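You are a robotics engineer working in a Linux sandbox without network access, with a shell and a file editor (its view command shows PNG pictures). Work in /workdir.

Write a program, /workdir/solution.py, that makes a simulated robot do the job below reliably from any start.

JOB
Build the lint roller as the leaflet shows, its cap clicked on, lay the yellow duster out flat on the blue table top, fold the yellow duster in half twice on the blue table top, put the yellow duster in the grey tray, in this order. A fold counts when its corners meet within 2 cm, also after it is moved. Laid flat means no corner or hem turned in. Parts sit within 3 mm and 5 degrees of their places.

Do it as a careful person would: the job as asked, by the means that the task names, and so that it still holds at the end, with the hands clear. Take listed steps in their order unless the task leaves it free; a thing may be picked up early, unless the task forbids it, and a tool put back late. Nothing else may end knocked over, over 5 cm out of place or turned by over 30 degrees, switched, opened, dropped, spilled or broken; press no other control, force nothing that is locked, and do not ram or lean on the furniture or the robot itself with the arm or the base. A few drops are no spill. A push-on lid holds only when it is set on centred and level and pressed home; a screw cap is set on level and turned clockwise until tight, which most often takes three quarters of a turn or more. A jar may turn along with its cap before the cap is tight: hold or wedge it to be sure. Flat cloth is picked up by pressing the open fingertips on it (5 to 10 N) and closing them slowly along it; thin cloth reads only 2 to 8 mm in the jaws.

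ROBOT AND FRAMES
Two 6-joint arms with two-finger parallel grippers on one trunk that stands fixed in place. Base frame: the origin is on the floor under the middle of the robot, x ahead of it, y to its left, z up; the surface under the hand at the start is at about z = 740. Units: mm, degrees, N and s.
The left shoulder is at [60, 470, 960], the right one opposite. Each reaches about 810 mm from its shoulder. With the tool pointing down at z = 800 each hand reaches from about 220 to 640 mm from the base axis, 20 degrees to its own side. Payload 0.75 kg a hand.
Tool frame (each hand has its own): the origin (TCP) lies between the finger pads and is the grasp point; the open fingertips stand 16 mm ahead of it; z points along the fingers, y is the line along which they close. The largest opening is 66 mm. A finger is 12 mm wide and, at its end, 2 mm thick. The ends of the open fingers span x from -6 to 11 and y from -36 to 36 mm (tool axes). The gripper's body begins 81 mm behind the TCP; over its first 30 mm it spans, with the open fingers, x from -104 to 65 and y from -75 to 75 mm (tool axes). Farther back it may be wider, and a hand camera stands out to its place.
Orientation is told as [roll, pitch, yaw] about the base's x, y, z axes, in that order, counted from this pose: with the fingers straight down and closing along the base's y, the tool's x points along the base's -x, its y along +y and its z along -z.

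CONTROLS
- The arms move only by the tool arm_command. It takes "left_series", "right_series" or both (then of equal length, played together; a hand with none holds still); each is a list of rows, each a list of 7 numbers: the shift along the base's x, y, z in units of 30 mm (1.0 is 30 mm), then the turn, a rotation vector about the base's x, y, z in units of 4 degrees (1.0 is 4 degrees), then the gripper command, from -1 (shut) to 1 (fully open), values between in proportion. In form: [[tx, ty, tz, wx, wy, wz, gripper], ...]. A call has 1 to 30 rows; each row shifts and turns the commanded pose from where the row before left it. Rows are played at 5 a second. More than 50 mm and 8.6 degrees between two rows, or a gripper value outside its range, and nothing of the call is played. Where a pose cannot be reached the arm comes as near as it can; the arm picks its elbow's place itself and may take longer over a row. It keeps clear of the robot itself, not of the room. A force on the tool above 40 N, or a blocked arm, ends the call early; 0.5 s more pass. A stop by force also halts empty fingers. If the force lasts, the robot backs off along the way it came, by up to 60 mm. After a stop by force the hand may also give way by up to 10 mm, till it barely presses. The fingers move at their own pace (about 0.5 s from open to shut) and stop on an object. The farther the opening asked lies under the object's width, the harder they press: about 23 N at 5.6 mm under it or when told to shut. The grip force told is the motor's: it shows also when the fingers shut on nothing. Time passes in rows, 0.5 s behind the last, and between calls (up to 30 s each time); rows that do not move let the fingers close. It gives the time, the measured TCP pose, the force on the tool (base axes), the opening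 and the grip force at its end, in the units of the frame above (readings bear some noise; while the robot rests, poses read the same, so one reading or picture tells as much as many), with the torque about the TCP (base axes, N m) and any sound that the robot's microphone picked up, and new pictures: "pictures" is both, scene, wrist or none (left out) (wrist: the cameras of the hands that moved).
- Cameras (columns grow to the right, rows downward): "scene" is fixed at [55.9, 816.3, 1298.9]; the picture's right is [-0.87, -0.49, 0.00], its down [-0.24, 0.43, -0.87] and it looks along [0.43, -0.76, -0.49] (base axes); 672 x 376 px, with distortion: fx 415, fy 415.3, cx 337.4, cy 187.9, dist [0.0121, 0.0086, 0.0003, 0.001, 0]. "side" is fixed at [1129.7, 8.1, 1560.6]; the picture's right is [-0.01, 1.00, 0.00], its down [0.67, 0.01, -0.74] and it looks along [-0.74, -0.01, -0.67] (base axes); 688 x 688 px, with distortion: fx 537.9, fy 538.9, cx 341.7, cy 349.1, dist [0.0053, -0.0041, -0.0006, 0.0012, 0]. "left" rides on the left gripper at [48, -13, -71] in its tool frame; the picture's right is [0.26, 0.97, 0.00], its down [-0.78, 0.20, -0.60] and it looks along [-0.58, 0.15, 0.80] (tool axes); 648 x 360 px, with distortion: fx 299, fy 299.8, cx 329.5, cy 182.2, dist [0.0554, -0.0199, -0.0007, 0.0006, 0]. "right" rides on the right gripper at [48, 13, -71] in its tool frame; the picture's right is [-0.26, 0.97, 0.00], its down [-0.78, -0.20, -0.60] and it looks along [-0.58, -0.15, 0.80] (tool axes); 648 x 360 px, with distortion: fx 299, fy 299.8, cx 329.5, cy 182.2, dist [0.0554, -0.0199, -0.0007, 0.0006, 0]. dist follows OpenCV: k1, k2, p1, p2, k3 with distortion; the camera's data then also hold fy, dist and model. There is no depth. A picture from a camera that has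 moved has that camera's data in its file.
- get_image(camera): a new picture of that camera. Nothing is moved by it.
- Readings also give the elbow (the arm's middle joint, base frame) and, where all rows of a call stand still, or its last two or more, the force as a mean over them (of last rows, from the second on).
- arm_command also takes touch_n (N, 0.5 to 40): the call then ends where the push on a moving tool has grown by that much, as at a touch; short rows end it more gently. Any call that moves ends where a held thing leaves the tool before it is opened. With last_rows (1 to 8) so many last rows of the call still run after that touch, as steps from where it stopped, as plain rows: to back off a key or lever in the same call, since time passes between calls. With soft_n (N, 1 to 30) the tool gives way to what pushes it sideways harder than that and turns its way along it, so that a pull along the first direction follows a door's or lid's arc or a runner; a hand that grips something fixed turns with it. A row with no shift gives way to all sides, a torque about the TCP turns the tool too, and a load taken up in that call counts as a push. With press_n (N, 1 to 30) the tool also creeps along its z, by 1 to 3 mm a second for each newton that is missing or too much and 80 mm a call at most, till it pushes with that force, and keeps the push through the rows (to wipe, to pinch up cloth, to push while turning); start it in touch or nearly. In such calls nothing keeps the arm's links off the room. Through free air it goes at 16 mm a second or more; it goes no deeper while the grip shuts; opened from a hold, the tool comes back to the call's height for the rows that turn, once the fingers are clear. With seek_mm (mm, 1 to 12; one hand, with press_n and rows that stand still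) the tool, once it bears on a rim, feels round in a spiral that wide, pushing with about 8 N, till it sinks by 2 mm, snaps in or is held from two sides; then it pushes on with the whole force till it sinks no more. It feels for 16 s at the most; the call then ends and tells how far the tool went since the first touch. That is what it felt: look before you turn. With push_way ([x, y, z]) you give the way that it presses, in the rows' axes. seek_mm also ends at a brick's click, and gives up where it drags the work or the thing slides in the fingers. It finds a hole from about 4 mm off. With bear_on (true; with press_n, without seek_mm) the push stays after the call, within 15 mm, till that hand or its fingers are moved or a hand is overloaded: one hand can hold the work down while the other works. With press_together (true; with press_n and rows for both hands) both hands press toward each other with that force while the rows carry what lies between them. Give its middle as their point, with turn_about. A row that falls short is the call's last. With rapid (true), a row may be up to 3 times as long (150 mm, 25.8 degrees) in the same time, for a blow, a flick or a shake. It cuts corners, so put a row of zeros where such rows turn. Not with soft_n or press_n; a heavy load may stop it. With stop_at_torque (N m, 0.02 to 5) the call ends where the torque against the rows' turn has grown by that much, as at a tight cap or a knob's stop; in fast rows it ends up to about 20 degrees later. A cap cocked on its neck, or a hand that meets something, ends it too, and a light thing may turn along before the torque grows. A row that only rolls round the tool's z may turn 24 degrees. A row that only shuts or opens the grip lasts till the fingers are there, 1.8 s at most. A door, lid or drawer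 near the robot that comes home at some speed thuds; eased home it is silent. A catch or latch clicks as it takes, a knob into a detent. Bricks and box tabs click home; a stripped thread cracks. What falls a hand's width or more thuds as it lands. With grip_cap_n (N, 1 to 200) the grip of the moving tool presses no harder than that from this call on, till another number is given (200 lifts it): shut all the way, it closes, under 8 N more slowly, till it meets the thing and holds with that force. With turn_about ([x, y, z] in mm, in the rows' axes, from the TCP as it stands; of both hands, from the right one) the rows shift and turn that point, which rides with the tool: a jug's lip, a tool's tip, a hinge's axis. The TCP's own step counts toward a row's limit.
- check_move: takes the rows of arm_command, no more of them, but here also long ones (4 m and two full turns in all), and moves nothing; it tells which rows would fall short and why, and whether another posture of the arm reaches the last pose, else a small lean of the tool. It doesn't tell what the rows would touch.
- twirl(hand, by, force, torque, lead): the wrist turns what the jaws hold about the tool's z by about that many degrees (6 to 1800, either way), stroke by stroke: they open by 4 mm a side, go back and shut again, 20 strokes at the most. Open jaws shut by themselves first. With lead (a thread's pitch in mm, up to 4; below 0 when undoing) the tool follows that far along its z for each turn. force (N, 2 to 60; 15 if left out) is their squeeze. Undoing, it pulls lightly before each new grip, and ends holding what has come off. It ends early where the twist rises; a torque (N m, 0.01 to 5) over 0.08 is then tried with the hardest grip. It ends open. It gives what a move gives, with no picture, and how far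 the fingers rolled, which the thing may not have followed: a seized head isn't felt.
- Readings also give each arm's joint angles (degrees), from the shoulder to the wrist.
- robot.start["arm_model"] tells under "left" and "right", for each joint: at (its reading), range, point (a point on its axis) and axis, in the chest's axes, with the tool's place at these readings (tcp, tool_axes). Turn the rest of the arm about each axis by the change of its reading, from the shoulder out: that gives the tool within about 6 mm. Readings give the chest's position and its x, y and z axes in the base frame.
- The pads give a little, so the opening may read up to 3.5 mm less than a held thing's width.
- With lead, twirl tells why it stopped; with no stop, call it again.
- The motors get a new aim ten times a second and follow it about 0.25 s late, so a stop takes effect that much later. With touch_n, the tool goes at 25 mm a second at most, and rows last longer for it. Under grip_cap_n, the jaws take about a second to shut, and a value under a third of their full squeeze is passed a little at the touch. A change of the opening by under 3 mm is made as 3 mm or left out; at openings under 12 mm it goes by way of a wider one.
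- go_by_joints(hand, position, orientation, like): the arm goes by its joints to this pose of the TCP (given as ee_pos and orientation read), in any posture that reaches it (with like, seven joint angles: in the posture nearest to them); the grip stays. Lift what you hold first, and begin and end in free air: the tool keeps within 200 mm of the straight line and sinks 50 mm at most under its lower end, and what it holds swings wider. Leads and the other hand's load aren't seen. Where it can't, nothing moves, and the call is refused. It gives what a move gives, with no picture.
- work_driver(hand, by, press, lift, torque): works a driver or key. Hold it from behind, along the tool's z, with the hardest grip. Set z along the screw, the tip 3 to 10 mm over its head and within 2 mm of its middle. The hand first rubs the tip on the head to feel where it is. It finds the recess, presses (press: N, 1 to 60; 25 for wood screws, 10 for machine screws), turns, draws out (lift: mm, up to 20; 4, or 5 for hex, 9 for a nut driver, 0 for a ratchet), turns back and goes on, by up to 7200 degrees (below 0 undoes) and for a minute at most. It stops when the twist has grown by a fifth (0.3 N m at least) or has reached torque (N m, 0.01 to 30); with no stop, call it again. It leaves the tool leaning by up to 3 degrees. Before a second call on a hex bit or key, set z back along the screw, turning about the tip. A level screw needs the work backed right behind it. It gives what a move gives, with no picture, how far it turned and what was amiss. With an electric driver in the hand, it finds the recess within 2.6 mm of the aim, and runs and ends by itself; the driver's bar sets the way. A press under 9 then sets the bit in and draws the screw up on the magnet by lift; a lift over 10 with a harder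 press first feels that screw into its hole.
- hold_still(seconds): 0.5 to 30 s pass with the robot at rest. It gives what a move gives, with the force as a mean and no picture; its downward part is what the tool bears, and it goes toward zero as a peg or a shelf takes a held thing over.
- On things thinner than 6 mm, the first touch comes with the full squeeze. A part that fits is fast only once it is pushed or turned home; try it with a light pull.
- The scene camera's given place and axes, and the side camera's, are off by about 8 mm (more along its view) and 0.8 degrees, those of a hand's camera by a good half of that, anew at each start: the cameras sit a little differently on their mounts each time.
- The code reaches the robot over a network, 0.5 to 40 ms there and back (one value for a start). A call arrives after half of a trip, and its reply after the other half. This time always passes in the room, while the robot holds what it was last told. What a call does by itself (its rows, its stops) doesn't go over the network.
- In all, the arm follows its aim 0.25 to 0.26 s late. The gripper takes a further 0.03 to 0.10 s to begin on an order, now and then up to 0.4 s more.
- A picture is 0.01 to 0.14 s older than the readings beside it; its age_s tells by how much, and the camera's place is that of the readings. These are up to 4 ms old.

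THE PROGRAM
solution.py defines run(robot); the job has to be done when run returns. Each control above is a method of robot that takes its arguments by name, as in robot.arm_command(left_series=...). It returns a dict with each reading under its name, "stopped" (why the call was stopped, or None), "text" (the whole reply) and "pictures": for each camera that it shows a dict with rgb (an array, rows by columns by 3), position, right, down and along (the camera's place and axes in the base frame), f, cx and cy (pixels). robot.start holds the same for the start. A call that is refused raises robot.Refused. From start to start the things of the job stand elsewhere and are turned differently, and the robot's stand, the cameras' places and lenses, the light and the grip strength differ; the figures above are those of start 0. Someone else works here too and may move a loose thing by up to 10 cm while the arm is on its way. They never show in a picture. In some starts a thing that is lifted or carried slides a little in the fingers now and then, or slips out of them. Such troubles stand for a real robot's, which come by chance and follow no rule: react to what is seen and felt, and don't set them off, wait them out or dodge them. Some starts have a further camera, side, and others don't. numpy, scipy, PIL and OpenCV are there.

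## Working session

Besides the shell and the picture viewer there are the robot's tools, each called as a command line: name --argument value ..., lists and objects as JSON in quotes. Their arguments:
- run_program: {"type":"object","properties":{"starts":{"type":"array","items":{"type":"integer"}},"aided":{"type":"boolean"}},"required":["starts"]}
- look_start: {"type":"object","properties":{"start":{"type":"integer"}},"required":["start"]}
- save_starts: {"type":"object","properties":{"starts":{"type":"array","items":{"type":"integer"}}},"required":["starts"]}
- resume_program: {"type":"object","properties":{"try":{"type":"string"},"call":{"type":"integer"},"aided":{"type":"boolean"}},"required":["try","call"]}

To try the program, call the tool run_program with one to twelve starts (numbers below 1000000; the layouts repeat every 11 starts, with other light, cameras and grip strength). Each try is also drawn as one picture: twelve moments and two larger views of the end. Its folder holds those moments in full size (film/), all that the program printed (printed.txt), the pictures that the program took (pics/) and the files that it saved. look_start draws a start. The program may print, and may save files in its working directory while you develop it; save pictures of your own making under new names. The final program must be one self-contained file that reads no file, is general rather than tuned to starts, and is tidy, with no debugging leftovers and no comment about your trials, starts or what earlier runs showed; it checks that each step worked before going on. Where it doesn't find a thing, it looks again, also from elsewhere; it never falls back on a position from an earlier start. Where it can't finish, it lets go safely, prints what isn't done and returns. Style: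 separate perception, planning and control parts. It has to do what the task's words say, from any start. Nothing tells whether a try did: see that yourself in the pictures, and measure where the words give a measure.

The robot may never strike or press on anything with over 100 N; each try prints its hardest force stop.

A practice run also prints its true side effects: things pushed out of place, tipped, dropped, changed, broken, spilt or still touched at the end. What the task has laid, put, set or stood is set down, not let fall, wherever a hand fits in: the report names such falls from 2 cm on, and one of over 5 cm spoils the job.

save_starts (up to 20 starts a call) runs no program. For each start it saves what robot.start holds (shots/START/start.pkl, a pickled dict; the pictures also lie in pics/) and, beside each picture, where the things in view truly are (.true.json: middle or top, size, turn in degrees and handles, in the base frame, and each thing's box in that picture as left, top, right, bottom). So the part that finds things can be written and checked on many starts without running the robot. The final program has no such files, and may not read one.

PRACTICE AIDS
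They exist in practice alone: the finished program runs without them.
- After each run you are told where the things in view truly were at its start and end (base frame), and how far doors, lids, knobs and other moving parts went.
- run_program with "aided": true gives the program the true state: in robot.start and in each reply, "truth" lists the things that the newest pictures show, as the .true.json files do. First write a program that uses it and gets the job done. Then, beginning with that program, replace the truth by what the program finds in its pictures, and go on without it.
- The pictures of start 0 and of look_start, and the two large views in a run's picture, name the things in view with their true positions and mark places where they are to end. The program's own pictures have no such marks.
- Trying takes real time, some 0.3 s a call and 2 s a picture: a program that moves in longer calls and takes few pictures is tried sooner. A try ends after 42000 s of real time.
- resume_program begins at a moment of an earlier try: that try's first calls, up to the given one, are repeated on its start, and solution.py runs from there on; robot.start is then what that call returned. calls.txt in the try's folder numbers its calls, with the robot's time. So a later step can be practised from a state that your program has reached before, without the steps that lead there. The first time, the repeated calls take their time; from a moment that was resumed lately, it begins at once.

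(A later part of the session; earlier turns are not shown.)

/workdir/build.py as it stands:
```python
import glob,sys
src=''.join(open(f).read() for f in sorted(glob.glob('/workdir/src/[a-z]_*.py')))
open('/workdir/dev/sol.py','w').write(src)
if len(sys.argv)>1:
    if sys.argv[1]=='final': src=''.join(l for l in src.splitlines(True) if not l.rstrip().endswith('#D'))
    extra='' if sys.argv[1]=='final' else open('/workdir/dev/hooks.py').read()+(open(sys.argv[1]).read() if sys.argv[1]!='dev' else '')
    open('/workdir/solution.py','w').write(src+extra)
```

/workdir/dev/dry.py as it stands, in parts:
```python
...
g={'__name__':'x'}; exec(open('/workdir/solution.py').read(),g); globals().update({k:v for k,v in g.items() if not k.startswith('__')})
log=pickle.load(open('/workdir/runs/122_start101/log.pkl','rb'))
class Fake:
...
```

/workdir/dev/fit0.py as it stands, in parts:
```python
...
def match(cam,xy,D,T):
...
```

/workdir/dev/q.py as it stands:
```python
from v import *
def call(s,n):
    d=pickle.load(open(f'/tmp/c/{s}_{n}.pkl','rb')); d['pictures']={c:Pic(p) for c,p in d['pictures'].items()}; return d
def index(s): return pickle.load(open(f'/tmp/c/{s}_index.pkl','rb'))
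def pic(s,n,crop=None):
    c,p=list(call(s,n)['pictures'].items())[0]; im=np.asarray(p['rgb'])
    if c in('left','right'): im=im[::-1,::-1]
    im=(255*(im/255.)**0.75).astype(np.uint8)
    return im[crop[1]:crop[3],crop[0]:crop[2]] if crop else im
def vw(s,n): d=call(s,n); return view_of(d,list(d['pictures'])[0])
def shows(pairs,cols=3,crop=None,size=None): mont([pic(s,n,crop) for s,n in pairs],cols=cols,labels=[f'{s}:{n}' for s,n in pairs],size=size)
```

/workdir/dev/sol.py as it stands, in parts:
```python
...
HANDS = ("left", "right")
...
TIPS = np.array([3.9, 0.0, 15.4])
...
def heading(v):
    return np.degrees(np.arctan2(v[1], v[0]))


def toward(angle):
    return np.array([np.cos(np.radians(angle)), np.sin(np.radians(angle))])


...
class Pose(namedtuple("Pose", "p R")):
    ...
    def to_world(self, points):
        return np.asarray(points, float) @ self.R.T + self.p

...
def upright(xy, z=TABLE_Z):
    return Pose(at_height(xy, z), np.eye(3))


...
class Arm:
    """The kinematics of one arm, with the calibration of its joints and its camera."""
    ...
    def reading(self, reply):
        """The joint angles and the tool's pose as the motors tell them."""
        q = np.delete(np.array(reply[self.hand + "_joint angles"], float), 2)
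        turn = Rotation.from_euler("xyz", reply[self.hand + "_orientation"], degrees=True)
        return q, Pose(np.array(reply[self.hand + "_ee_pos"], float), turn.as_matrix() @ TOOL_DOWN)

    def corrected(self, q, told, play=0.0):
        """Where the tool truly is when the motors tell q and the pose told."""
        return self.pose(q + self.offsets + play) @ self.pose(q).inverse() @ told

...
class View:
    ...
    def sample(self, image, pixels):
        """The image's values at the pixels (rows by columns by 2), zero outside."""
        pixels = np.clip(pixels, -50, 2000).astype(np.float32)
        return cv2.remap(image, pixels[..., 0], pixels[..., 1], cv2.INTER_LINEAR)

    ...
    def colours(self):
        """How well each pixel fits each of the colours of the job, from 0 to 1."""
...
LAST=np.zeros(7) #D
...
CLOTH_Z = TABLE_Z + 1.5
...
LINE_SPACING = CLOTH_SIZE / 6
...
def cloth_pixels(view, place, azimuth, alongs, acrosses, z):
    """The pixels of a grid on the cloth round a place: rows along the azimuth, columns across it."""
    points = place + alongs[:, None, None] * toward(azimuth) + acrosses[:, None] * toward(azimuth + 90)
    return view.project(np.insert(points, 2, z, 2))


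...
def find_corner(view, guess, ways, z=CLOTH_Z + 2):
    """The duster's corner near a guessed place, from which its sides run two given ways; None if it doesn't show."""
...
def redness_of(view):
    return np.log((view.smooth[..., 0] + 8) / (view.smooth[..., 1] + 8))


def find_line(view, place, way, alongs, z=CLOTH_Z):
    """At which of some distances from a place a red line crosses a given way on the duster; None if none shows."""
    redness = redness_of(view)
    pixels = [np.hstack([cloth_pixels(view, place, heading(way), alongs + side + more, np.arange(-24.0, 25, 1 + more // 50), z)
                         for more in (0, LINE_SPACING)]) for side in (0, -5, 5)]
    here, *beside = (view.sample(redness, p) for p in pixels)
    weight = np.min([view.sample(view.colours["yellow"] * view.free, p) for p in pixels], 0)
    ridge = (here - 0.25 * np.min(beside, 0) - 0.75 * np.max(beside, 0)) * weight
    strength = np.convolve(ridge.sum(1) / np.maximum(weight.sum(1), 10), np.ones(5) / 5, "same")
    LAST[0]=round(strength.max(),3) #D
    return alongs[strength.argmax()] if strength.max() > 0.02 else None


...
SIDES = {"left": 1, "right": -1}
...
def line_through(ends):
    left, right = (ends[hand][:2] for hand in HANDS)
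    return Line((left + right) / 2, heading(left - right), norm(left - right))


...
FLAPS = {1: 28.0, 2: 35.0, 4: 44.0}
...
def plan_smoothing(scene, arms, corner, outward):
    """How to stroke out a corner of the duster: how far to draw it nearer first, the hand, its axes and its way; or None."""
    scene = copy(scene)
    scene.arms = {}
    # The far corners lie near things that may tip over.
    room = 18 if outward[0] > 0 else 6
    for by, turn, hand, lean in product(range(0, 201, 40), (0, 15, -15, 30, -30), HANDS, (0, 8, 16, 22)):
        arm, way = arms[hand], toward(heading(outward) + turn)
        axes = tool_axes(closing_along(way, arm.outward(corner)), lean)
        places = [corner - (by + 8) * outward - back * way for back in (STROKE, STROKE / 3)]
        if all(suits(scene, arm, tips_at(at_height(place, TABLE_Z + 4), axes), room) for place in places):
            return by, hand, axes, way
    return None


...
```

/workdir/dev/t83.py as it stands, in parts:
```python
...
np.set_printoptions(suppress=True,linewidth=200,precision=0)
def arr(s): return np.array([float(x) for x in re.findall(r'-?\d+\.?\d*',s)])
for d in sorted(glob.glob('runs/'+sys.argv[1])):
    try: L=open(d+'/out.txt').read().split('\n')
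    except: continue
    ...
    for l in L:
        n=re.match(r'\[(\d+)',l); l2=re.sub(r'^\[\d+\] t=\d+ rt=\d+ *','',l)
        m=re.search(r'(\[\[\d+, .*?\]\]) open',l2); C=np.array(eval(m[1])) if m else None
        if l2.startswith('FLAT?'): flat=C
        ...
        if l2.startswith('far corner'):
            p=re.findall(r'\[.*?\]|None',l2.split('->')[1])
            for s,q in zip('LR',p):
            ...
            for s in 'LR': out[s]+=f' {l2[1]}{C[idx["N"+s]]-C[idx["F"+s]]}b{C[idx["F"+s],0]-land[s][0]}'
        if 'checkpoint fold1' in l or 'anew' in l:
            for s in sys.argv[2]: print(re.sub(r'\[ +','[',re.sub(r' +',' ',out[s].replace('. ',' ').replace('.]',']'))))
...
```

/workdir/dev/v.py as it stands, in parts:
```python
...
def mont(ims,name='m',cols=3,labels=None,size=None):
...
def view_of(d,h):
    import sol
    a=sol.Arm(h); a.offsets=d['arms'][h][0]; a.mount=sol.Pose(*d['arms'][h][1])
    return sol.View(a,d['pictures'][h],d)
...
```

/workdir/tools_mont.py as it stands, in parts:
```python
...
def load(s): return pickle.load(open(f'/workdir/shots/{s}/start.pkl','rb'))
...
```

View /workdir/view/m.png

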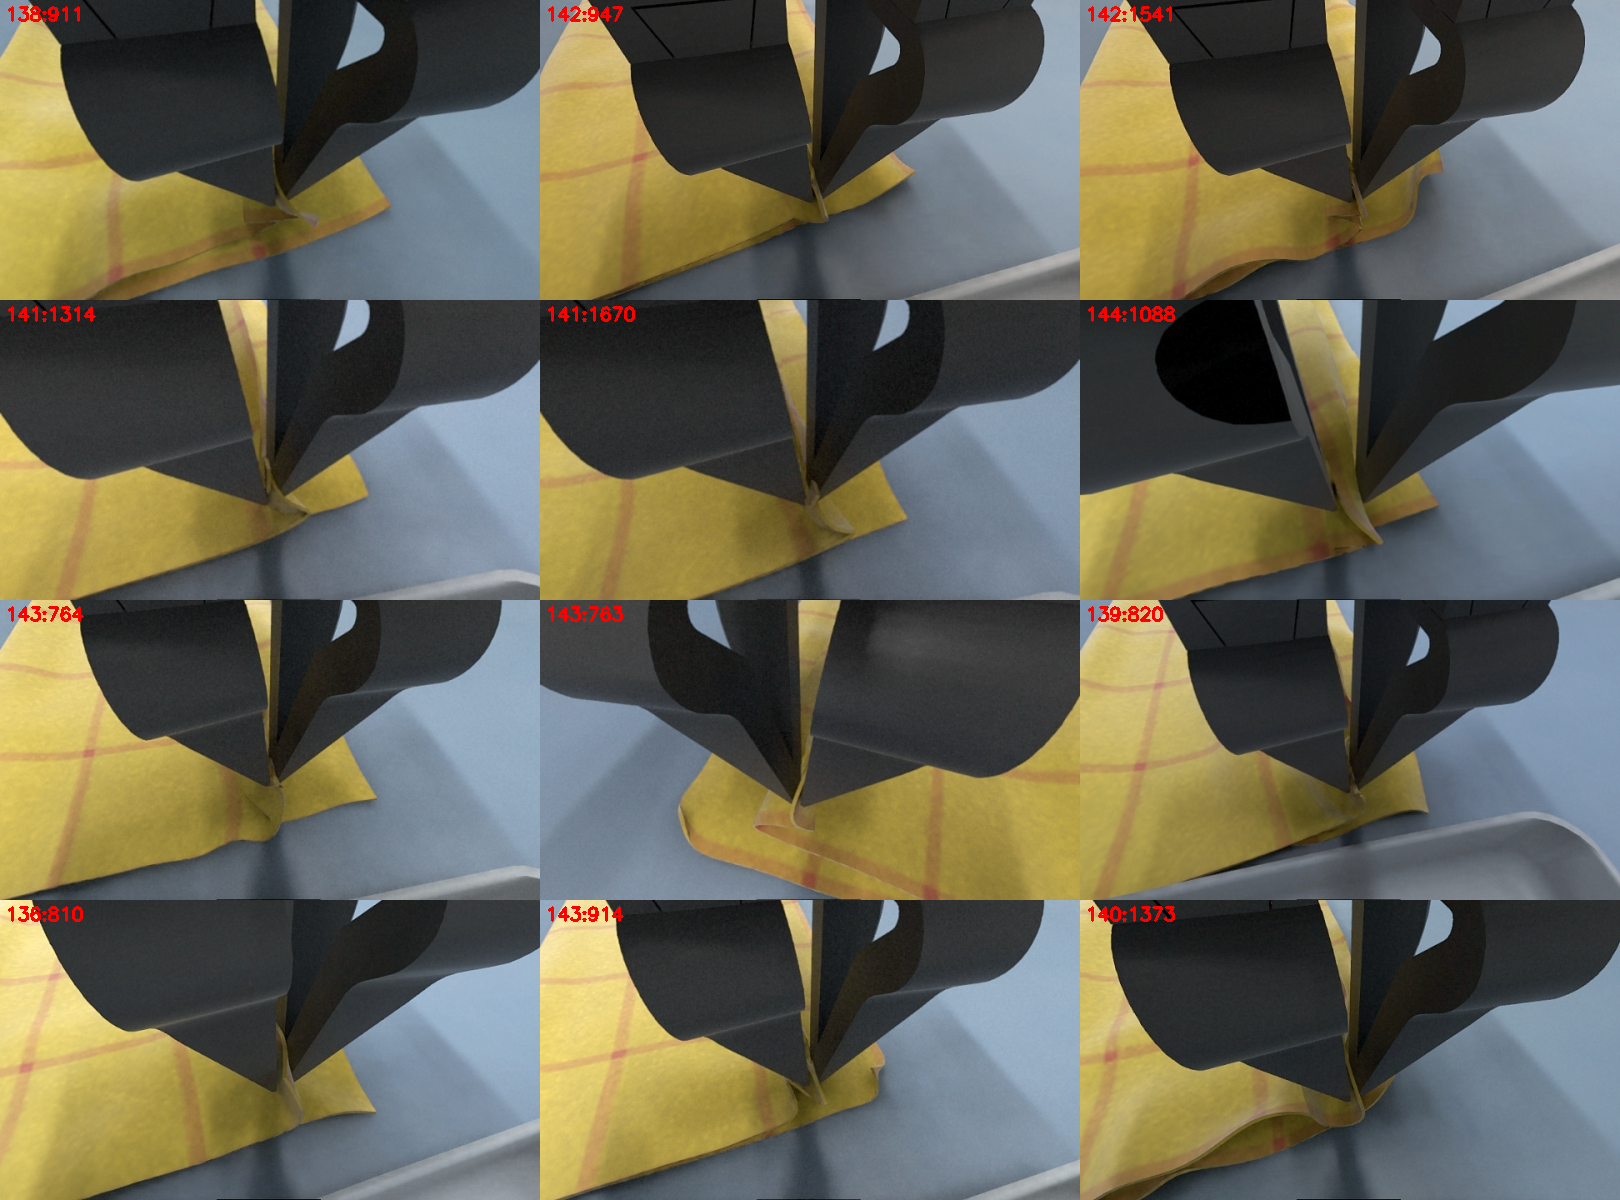

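```bash
cd /workdir/dev; cat > t85.py <<'E'
from q import *
import sol,os; from sol import *
import re
sol.LAST=[0]
def arr(s): return np.array([float(x) for x in re.findall(r'-?\d+\.?\d*',s)])
rows=[]
for d in sorted(glob.glob('../runs/137_*')+glob.glob('../runs/12[23]_*')):
    s=int(d.split('start')[1]); L=open(d+'/out.txt').read().split('\n'); cur=[]; log=None
    for l in L:
        n=re.match(r'\[(\d+)',l); l2=re.sub(r'^\[\d+\] t=\d+ rt=\d+ *','',l)
        m=re.search(r'(\[\[\d+, .*?\]\]) open',l2); C=np.array(eval(m[1])) if m else None
        m=re.match(r'=FLAP (\w+) .*seen (\S+)',l2)
        if m: cur=[]; globals()['f'+m[1]]=eval(m[2])
        m=re.match('checkpoint upright(.)',l2)
        if m: layers=int(m[1])
        if l2.startswith('upright'): U=C
        if l2.startswith('far corner'):
            p=re.findall(r'\[.*?\]|None',l2.split('->')[1])
            for h,q in zip(HANDS,p):
                if q!='None': globals()['e'+h]=arr(q)
        if l2.startswith('landed'): land=C; cur=[]
        m=re.match(r'=RED (\w+) (\S+) (\S+)',l2)
        if m:
            k=int(n[1])
            if not os.path.exists(f'/tmp/c/{s}_{k}.pkl'):
                log=log or pickle.load(open(d+'/log.pkl','rb')); pickle.dump([e for e in log if e['n']==k][0],open(f'/tmp/c/{s}_{k}.pkl','wb'))
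            r=dict(s=s,n=k,h=m[1],red=eval(m[2]),layers=layers,flap=globals()['f'+m[1]],end=globals()['e'+m[1]],land=land,up=U,fin=None); rows.append(r); cur.append(r)
        if l2.startswith('=IRON'):
            for r in cur: r['fin']=C
        if 'checkpoint fold' in l or 'anew' in l: cur=[]
pickle.dump(rows,open('/tmp/c/rows.pkl','wb')); print(len(rows))
E
python3 t85.py; cat > t86.py <<'E'
from q import *
import sol; from sol import *
sol.LAST=[0]
rows=pickle.load(open('/tmp/c/rows.pkl','rb'))
def geo(r):
    d=call(r['s'],r['n']); v=view_of(d,r['h']); T={}
    for h in HANDS:
        a=Arm(h); a.offsets=d['arms'][h][0]; T[h]=a.corrected(*a.reading(d)).to_world(TIPS)
    mate=[q for q in rows if q['s']==r['s'] and abs(q['n']-r['n'])==1][0]
    ang=line_through({r['h']:r['end'],mate['h']:mate['end']}).angle
    return v,T[r['h']],toward(ang-90),toward(ang)
def truth(r,way,C):
    U=r['up']; top=np.argsort(U[:,2])[2:]; bot=np.argsort(U[:,2])[:2]; s=SIDES[r['h']]
    if r['layers']==1: t=top[(s*U[top,1]).argmax()]; b=bot[(s*U[bot,1]).argmax()]; return [round((C[t]-C[b])[:2]@way)],b
    return [round((C[t]-C[bot].mean(0))[:2]@way) for t in top],bot[0]
def one(r):
    v,t,way,ac=geo(r); L=r['layers']; ex=LINE_SPACING-(r['flap'] or FLAPS[L])
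    red=find_line(v,t[:2],-way,ex+np.arange(-42,10.1,.5),CLOTH_Z+4*L); st=sol.LAST[0]
    c=find_corner(v,r['end'],(-way,-SIDES[r['h']]*ac))
    tr,b=truth(r,way,r['fin'] if r['fin'] is not None else r['land'])
    f=lambda e:None if red is None or e is None else round(LINE_SPACING-red-(e-t[:2])@way)
    px=cloth_pixels(v,t[:2],heading(way),np.arange(70,-120,-1.),np.arange(45,-45,-1.),CLOTH_Z+4*L)
    im=np.ascontiguousarray((255*(v.sample(v.smooth,px)/255)**.75).astype(np.uint8)); im=cv2.resize(im,None,fx=1.5,fy=1.5)
    if red is not None:
        for k in (0,58.3): cv2.line(im,(60,int(1.5*(70+red+k))),(75,int(1.5*(70+red+k))),(0,0,255),2)
    for e,col in ((r['end'],(0,255,0)),(c,(255,0,255))):
        if e is not None: cv2.circle(im,(int(1.5*(45-(e-t[:2])@ac)),int(1.5*(70-(e-t[:2])@way))),3,col,-1)
    return f"{r['s']}:{r['n']} {r['h'][0]}{L} ex{ex:.0f} old {r['red']} new {red and round(red)} {st:.2f} pred {f(r['end'])} {f(c)} true {tr if r['fin'] is not None else '-'}",im,r
if __name__=='__main__':
    from multiprocessing import Pool
    R=Pool(2).map(one,rows)
    for L in (1,2): print('\n'.join(x[0] for x in R if x[2]['layers']==L and x[2]['fin'] is not None))
    S=[x for x in R if x[2]['s']>135 and x[2]['layers']==1][:48]
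    mont([x[1] for x in S],cols=12,labels=[f"{x[2]['s']}:{x[2]['n']}" for x in S])
E
time python3 t86.py
```

```text
164
100:612 l1 ex25 old 23.0 new 23 0.14 pred -1 2 true [-3]
100:613 r1 ex26 old 23.0 new 23 0.14 pred 0 -1 true [0]
101:817 l1 ex33 old 17.5 new 3 0.08 pred 11 17 true [-8]
101:818 r1 ex34 old 29.0 new 29 0.14 pred 2 11 true [3]
106:1144 l1 ex27 old 24.5 new 25 0.11 pred -2 3 true [-16]
106:1145 r1 ex26 old None new -2 0.08 pred 5 2 true [-3]
107:723 l1 ex29 old 24.0 new 24 0.07 pred -1 0 true [0]
107:724 r1 ex30 old 30.5 new 30 0.15 pred -4 -5 true [-3]
108:1040 l1 ex30 old 30.0 new 30 0.14 pred -2 -2 true [4]
108:1041 r1 ex30 old 27.5 new 28 0.19 pred -1 -1 true [2]
112:724 l1 ex34 old 25.0 new 25 0.04 pred 3 1 true [8]
112:725 r1 ex35 old 30.5 new 31 0.15 pred 1 3 true [1]
113:786 l1 ex28 old None new 2 0.10 pred 6 9 true [10]
113:787 r1 ex29 old 25.5 new 26 0.15 pred -1 -1 true [1]
114:608 l1 ex26 old 27.5 new 28 0.20 pred -5 -1 true [-9]
114:609 r1 ex23 old 22.0 new 22 0.10 pred -3 -5 true [-3]
117:780 l1 ex37 old 42.5 new 42 0.10 pred -4 -4 true [-2]
117:781 r1 ex30 old 31.5 new 31 0.15 pred 2 -3 true [0]
118:901 l1 ex32 old None new -5 0.09 pred 15 13 true [17]
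118:902 r1 ex31 old 32.0 new 32 0.14 pred 0 -1 true [2]
119:1000 l1 ex32 old 27.0 new 27 0.16 pred 0 2 true [2]
119:1001 r1 ex28 old 29.5 new 30 0.12 pred 0 -3 true [-3]
120:783 l1 ex31 old 27.0 new 27 0.07 pred 0 -5 true [-2]
120:784 r1 ex29 old 31.0 new 31 0.12 pred 0 0 true [-8]
121:767 l1 ex29 old 27.5 new 27 0.17 pred 1 2 true [-1]
121:768 r1 ex29 old 31.0 new 31 0.10 pred 0 -5 true [-12]
136:809 l1 ex34 old 33.5 new 33 0.10 pred 0 -1 true [0]
136:810 r1 ex29 old 32.0 new 32 0.15 pred -2 -8 true [-12]
137:1423 l1 ex30 old 26.0 new 4 0.08 pred 23 26 true [28]
137:1424 r1 ex34 old 32.0 new 32 0.12 pred 1 3 true [7]
138:910 l1 ex29 old 20.5 new 8 0.03 pred 15 14 true [1]
138:911 r1 ex26 old 11.5 new 11 0.07 pred 3 2 true [4]
139:819 l1 ex26 old 20.5 new 20 0.08 pred 4 22 true [28]
139:820 r1 ex30 old 32.0 new 32 0.13 pred -3 -8 true [-21]
140:746 l1 ex31 old 20.5 new -3 0.09 pred 26 26 true [36]
140:747 r1 ex29 old 28.0 new 28 0.13 pred -1 1 true [5]
140:1372 l1 ex32 old 34.5 new 34 0.10 pred 0 -2 true [-4]
140:1373 r1 ex41 old 29.5 new 30 0.04 pred 3 19 true [-2]
141:814 l1 ex30 old 29.0 new 29 0.07 pred 1 2 true [11]
141:815 r1 ex37 old 36.0 new 36 0.15 pred -1 -6 true [-8]
141:1313 l1 ex31 old 28.5 new 1 0.10 pred 27 30 true [36]
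141:1314 r1 ex30 old None new 5 0.03 pred 23 11 true [14]
141:1669 l1 ex34 old 22.5 new -4 0.10 pred 30 30 true [20]
141:1670 r1 ex30 old None new 7 0.09 pred 23 16 true [10]
142:946 l1 ex25 old 21.0 new 20 0.04 pred 1 4 true [1]
142:947 r1 ex25 old 13.0 new 13 0.10 pred 3 -1 true [-20]
142:1540 l1 ex33 old 17.5 new 18 0.14 pred -1 -3 true [-14]
142:1541 r1 ex24 old 9.0 new 9 0.05 pred -1 1 true [12]
143:913 l1 ex26 old 25.0 new 25 0.12 pred 0 4 true [2]
143:914 r1 ex26 old 21.5 new 21 0.12 pred 4 2 true [-5]
144:1087 l1 ex34 old None new 7 0.10 pred 25 26 true [-53]
144:1088 r1 ex36 old None new 14 0.17 pred 20 12 true [19]
144:1521 l1 ex26 old None new -5 0.06 pred 30 30 true [31]
144:1522 r1 ex29 old 28.5 new 29 0.20 pred -1 -2 true [6]
146:1341 l1 ex19 old 2.5 new -8 0.07 pred 13 13 true [-5]
146:1342 r1 ex28 old 15.5 new 15 0.08 pred 1 -4 true [-22]
147:844 l1 ex27 old 21.0 new 21 0.15 pred 5 2 true [-1]
147:845 r1 ex26 old 27.0 new 27 0.14 pred -2 -6 true [-6]
147:1260 l1 ex29 old 29.0 new 29 0.10 pred 0 8 true [-4]
147:1261 r1 ex29 old 24.5 new 25 0.05 pred 4 -4 true [-9]
100:790 l2 ex37 old 42.0 new 42 0.09 pred -5 None true [-4, 13]
100:791 r2 ex33 old 29.0 new 29 0.11 pred 2 None true [-4, 13]
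101:978 l2 ex33 old 27.5 new 27 0.15 pred 2 None true [6, 13]
101:979 r2 ex32 old 26.5 new 5 0.08 pred 22 23 true [6, 13]
106:1321 l2 ex46 old 26.0 new 26 0.09 pred -2 None true [-6, 1]
106:1322 r2 ex23 old 29.333333333333336 new 29 0.09 pred -6 None true [-6, 1]
107:900 l2 ex25 old 21.5 new 22 0.14 pred -1 -10 true [-6, 8]
107:901 r2 ex20 old 25.0 new 25 0.10 pred -2 None true [-6, 8]
108:1194 l2 ex27 old 28.0 new 28 0.10 pred -4 None true [-10, -6]
108:1195 r2 ex26 old 25.0 new 25 0.12 pred -2 -3 true [-10, -6]
112:866 l2 ex33 old 34.0 new 5 0.10 pred 24 None true [4, -5]
112:867 r2 ex32 old 27.0 new 27 0.15 pred 1 1 true [4, -5]
113:961 l2 ex33 old 31.5 new 31 0.09 pred -9 None true [-10, -11]
113:962 r2 ex28 old None new None 0.01 pred None None true [-10, -11]
114:766 l2 ex40 old 20.5 new 21 0.16 pred 2 None true [3, 11]
114:767 r2 ex19 old 26.5 new 27 0.10 pred -3 None true [3, 11]
117:938 l2 ex37 old 41.5 new 42 0.14 pred -4 -9 true [-13, 0]
117:939 r2 ex35 old 32.0 new 32 0.12 pred 0 2 true [-13, 0]
118:1040 l2 ex32 old 35.0 new 35 0.06 pred -7 -8 true [0, 7]
118:1041 r2 ex32 old 29.5 new 29 0.05 pred -1 None true [0, 7]
119:1153 l2 ex34 old 39.0 new 39 0.10 pred -2 -8 true [-7, 9]
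119:1154 r2 ex29 old 27.0 new 27 0.14 pred 2 None true [-7, 9]
120:926 l2 ex31 old 26.0 new 26 0.16 pred 2 None true [-8, 1]
120:927 r2 ex30 old 27.0 new 27 0.08 pred 1 None true [-8, 1]
121:904 l2 ex34 old 32.5 new 32 0.08 pred -2 None true [-6, 5]
121:905 r2 ex29 old 29.0 new 29 0.10 pred -3 -2 true [-6, 5]
137:1574 l2 ex31 old 29.0 new 29 0.11 pred -1 None true [8, -8]
137:1575 r2 ex30 old 28.0 new 28 0.05 pred -1 None true [8, -8]
140:1523 l2 ex33 old 33.5 new 33 0.14 pred -3 None true [1, -6]
140:1524 r2 ex29 old 29.5 new 30 0.13 pred -2 -5 true [1, -6]
143:1063 l2 ex30 old 32.5 new 32 0.10 pred -4 None true [1, 1]
143:1064 r2 ex34 old 29.0 new 29 0.07 pred 2 None true [1, 1]
144:1720 l2 ex32 old 33.5 new 33 0.05 pred -5 -8 true [-156, -6]
144:1721 r2 ex29 old 8.0 new 7 0.03 pred 6 None true [-156, -6]
real	0m2.362s
user	0m3.888s
sys	0m0.504s
```

View /workdir/view/m.png

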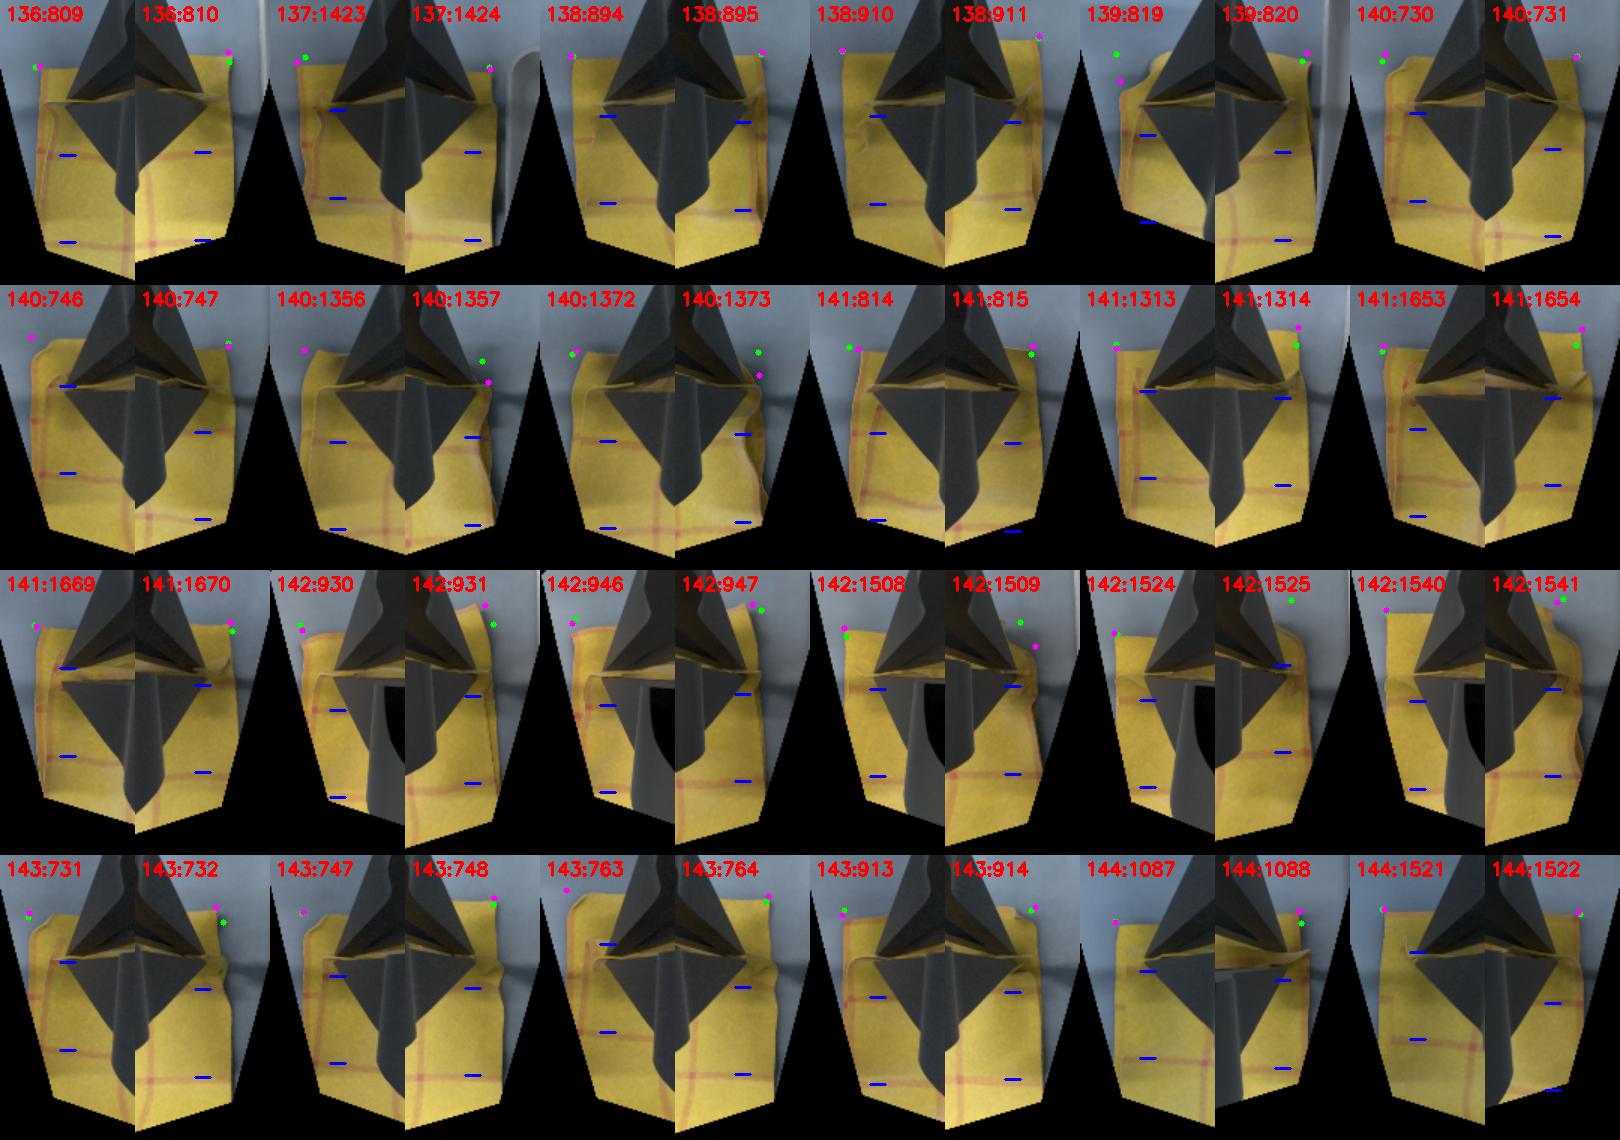

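```bash
cd /workdir/dev; python3 - <<'E'
import re,glob,numpy as np
def arr(s): return np.array([float(x) for x in re.findall(r'-?\d+\.?\d*',s)])
for d in sorted(glob.glob('../runs/137_*')):
    cur=[]
    for l in open(d+'/out.txt'):
        if 'checkpoint upright' in l: L=l.strip()[-1]
        if 'far corner' in l: cur.append([None if q=='None' else arr(q) for q in re.findall(r'\[.*?\]|None',l.split('->')[1])])
        if ' landed' in l:
            print(d[-3:],L,' | '.join(' '.join('----' if c[k] is None else str((c[k]-[x[k] for x in cur if x[k] is not None][-1]).round().astype(int)) for c in cur) for k in (0,1))); cur=[]
E
python3 - <<'E'
import sys; sys.path.insert(0,'/workdir/dev'); from ed import *
cut('d_cloth','    redness = redness_of(view)\n    pixels = [np.hstack','    LAST[0]=round(strength','''    redness, strength = redness_of(view), 0
    for azimuth in heading(way) + np.array([-7, 0, 7]):
        pixels = [np.hstack([cloth_pixels(view, place, azimuth, alongs + side + more, np.arange(-24.0, 25, 1 + more // 50), z)
                             for more in (0, LINE_SPACING)]) for side in (0, -5, 5)]
        here, *beside = (view.sample(redness, p) for p in pixels)
        weight = np.min([view.sample(view.colours["yellow"] * view.free, p) for p in pixels], 0)
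        ridge = (here - 0.25 * np.min(beside, 0) - 0.75 * np.max(beside, 0)) * weight
        strength = np.maximum(strength, np.convolve(ridge.sum(1) / np.maximum(weight.sum(1), 10), np.ones(5) / 5, "same"))
''')
E
cat > t87.py <<'E'
from t86 import *
from multiprocessing import Pool
for x in Pool(2).map(one,rows): print(re.sub(r' 0\.\d\d pred',' pred',x[0]))
E
python3 t87.py > /tmp/a.txt; cd ..; python3 build.py; cd dev; python3 t87.py > /tmp/b.txt; python3 - <<'E'
import re
for a,b in zip(open('/tmp/a.txt'),open('/tmp/b.txt')):
    x,y=(eval(re.search(r'new (\S+)',l)[1]) for l in (a,b))
    if (x is None)!=(y is None) or x is not None and abs(x-y)>2: print(a.strip(),'  =>',y)
E
```

```text
136 1 [0 0] [0 0] [0 0] | [0 0] [0 0] [0 0]
137 1 [0 0] [0 0] [0 0] | [ 0 -1] [0 0] [0 0]
137 2 ---- [ 1 -1] [0 0] | ---- [ 3 -1] [0 0]
138 1 [0 1] [0 0] [0 0] | [0 1] [0 0] [0 0]
138 1 [0 0] [-1  0] [0 0] | [0 0] [0 0] [0 0]
139 1 [6 3] [3 1] [0 0] | [-8  2] [-2  0] [0 0]
140 1 [0 0] [0 0] [0 0] | [2 0] [0 0] [0 0]
140 1 [0 0] [0 0] [0 0] | [0 0] [0 0] [0 0]
140 1 [8 0] [ 2 -1] [0 0] | [2 0] [0 0] [0 0]
140 1 [ 3 -1] [ 2 -1] [0 0] | [0 0] [0 0] [0 0]
140 2 ---- [ 2 -2] [0 0] | ---- [-1 -3] [0 0]
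141 1 [6 0] [1 0] [0 0] | [-6  1] [0 0] [0 0]
141 1 [8 2] [2 0] [0 0] | [-8  3] [-2  0] [0 0]
141 1 [6 0] [2 0] [0 0] | [0 0] [0 0] [0 0]
141 1 [2 0] [1 0] [0 0] | [0 0] [0 0] [0 0]
142 1 [1 0] [0 0] [0 0] | [0 0] [0 0] [0 0]
142 1 [ 1 -1] [0 0] [0 0] | [-1 -1] [0 0] [0 0]
142 1 [4 0] [0 0] [0 0] | [ 6 -1] [2 0] [0 0]
142 1 [1 0] [1 0] [0 0] | [-3  0] [ 0 -1] [0 0]
142 1 [0 0] [0 0] [0 0] | [2 0] [2 0] [0 0]
143 1 [2 0] [1 0] [0 0] | [0 1] [0 0] [0 0]
143 1 [ 1 -1] [0 0] [0 0] | [-1  0] [0 0] [0 0]
143 1 [0 0] [0 0] [0 0] | [0 0] [0 0] [0 0]
143 1 [0 0] [0 0] [0 0] | [0 0] [0 0] [0 0]
143 2 ---- [ 0 -1] [0 0] | ---- [1 0] [0 0]
144 1 [ 2 -1] [0 0] [0 0] | [-1  0] [-1  0] [0 0]
144 1 [ 2 -2] [0 0] [0 0] | [-2  0] [0 0] [0 0]
144 2 ---- [ 2 -1] [0 0] | ---- [ 1 -1] [0 0]
144 2 [ 2 -1] [0 0] [0 0] | [1 0] [0 0] [0 0]
144 2 [0 0] [0 0] [0 0] | [1 2] [0 0] [0 0]
146 1 [4 1] [2 0] [0 0] | [-4  1] [-1  0] [0 0]
146 1 [ 6 -2] [ 2 -1] [0 0] | [ 0 -1] [0 0] [0 0]
146 1 [0 0] [0 0] [0 0] | [1 1] [0 1] [0 0]
147 1 [0 0] [0 0] [0 0] | [ 0 -1] [0 0] [0 0]
147 1 [0 0] [0 0] [0 0] | [2 0] [0 0] [0 0]
100:774 l2 ex37 old 42.0 new 42 pred -8 None true -   => 39
113:962 r2 ex28 old None new None pred None None true [-10, -11]   => 9
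118:901 l1 ex32 old None new -5 pred 15 13 true [17]   => 7
144:1688 l2 ex32 old 33.5 new 34 pred -5 -7 true -   => 31
144:1704 l2 ex32 old 34.0 new 34 pred -6 -11 true -   => 31
```

```bash
cd /workdir/dev; python3 - <<'E'
import sys; sys.path.insert(0,'/workdir/dev'); from ed import *
cut('d_cloth','    redness, strength = redness_of(view), 0','    LAST[0]=round(strength','''    redness = redness_of(view)
    pixels = [np.hstack([cloth_pixels(view, place, heading(way), alongs + side + more, np.arange(-24.0, 25, 1 + more // 50), z)
                         for more in (0, LINE_SPACING)]) for side in (0, -5, 5)]
    here, *beside = (view.sample(redness, p) for p in pixels)
    weight = np.min([view.sample(view.colours["yellow"] * view.free, p) for p in pixels], 0)
    ridge = (here - 0.25 * np.min(beside, 0) - 0.75 * np.max(beside, 0)) * weight
    strength = np.convolve(ridge.sum(1) / np.maximum(weight.sum(1), 10), np.ones(5) / 5, "same")
''')
E
cd ..; python3 build.py; cd dev; sed -i 's/red=find_line(v,t\[:2\],/red=find_line(v,t[:2]-SH*SIDES[r["h"]]*ac,/; s/^sol.LAST=\[0\]/sol.LAST=[0]; import os; SH=float(os.environ.get("SH",0))/' t86.py; for sh in 6 10 14; do echo SH $sh; SH=$sh python3 t87.py > /tmp/b.txt; python3 - <<'E'
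import re
for a,b in zip(open('/tmp/a.txt'),open('/tmp/b.txt')):
    x,y=(eval(re.search(r'new (\S+)',l)[1]) for l in (a,b))
    if '1 ex' in a and ((x is None)!=(y is None) or x is not None and abs(x-y)>2): print(a.strip(),'  =>',y)
E
done; grep -v "true \[" /tmp/a.txt | grep "1 ex" | cut -d' ' -f1-9 | paste - - 
```

```text
SH 6
116:1034 l1 ex37 old 52.0 new 16 pred 6 3 true -   => -4
141:1653 l1 ex34 old 26.0 new 26 pred 6 3 true -   => -1
SH 10
112:724 l1 ex34 old 25.0 new 25 pred 3 1 true [8]   => 19
116:1034 l1 ex37 old 52.0 new 16 pred 6 3 true -   => -4
138:911 r1 ex26 old 11.5 new 11 pred 3 2 true [4]   => 0
141:814 l1 ex30 old 29.0 new 29 pred 1 2 true [11]   => 10
141:1653 l1 ex34 old 26.0 new 26 pred 6 3 true -   => -1
146:1309 l1 ex19 old 20.0 new 20 pred -1 3 true -   => -1
SH 14
106:1096 l1 ex27 old 31.5 new 31 pred -10 -2 true -   => 25
112:724 l1 ex34 old 25.0 new 25 pred 3 1 true [8]   => 19
116:1034 l1 ex37 old 52.0 new 16 pred 6 3 true -   => -4
138:911 r1 ex26 old 11.5 new 11 pred 3 2 true [4]   => 1
140:1373 r1 ex41 old 29.5 new 30 pred 3 19 true [-2]   => None
141:814 l1 ex30 old 29.0 new 29 pred 1 2 true [11]   => 10
141:1653 l1 ex34 old 26.0 new 26 pred 6 3 true -   => -2
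142:946 l1 ex25 old 21.0 new 20 pred 1 4 true [1]   => None
146:1309 l1 ex19 old 20.0 new 20 pred -1 3 true -   => -1
101:801 l1 ex33 old 12.5 new 13 pred 17	101:802 r1 ex34 old 32.5 new 32 pred 0
106:1096 l1 ex27 old 31.5 new 31 pred -10	106:1097 r1 ex26 old 20.0 new 20 pred 3
106:1112 l1 ex27 old 27.5 new 27 pred 6	106:1113 r1 ex26 old 19.0 new 19 pred 1
106:1128 l1 ex27 old 25.5 new 26 pred 1	106:1129 r1 ex26 old 4.5 new 3 pred 17
113:770 l1 ex28 old 6.5 new 6 pred 18	113:771 r1 ex29 old 25.0 new 25 pred -1
116:1018 l1 ex37 old 22.0 new 22 pred 12	116:1019 r1 ex30 old 32.0 new 32 pred -5
116:1034 l1 ex37 old 52.0 new 16 pred 6	116:1035 r1 ex30 old 31.5 new 31 pred 0
116:1050 l1 ex37 old 35.5 new 35 pred 14	116:1051 r1 ex30 old 32.0 new 32 pred 2
117:764 l1 ex37 old 38.5 new 38 pred -6	117:765 r1 ex30 old 31.5 new 32 pred -3
118:885 l1 ex32 old 9.0 new 8 pred 23	118:886 r1 ex31 old 32.0 new 32 pred -3
119:984 l1 ex32 old 28.0 new 28 pred 1	119:985 r1 ex28 old 31.5 new 31 pred -6
120:767 l1 ex31 old 26.0 new 26 pred 1	120:768 r1 ex29 old 32.5 new 32 pred -7
121:751 l1 ex29 old 27.0 new 27 pred -1	121:752 r1 ex29 old 31.5 new 32 pred -7
138:894 l1 ex29 old 23.5 new 7 pred 19	138:895 r1 ex26 old 12.0 new 12 pred 13
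140:730 l1 ex31 old 22.0 new 6 pred 24	140:731 r1 ex29 old 29.0 new 29 pred -3
140:1356 l1 ex32 old 35.0 new 35 pred -3	140:1357 r1 ex41 old 32.0 new 32 pred 7
141:1653 l1 ex34 old 26.0 new 26 pred 6	141:1654 r1 ex30 old None new 5 pred 23
142:930 l1 ex25 old 23.0 new 23 pred 2	142:931 r1 ex25 old 14.0 new 14 pred 10
142:1508 l1 ex33 old None new 9 pred 23	142:1509 r1 ex24 old 7.5 new 8 pred 15
142:1524 l1 ex33 old 16.5 new 17 pred 14	142:1525 r1 ex24 old None new -7 pred 15
143:731 l1 ex30 old 24.5 new 2 pred 28	143:732 r1 ex34 old 20.0 new 20 pred 13
143:747 l1 ex30 old 10.5 new 11 pred 16	143:748 r1 ex34 old 19.0 new 19 pred 2
143:763 l1 ex30 old 47.0 new -10 pred 22	143:764 r1 ex34 old 18.0 new 18 pred 1
146:1309 l1 ex19 old 20.0 new 20 pred -1	146:1310 r1 ex28 old 17.5 new 17 pred 7
146:1325 l1 ex19 old 4.0 new 4 pred 17	146:1326 r1 ex28 old 15.5 new 15 pred 2
```

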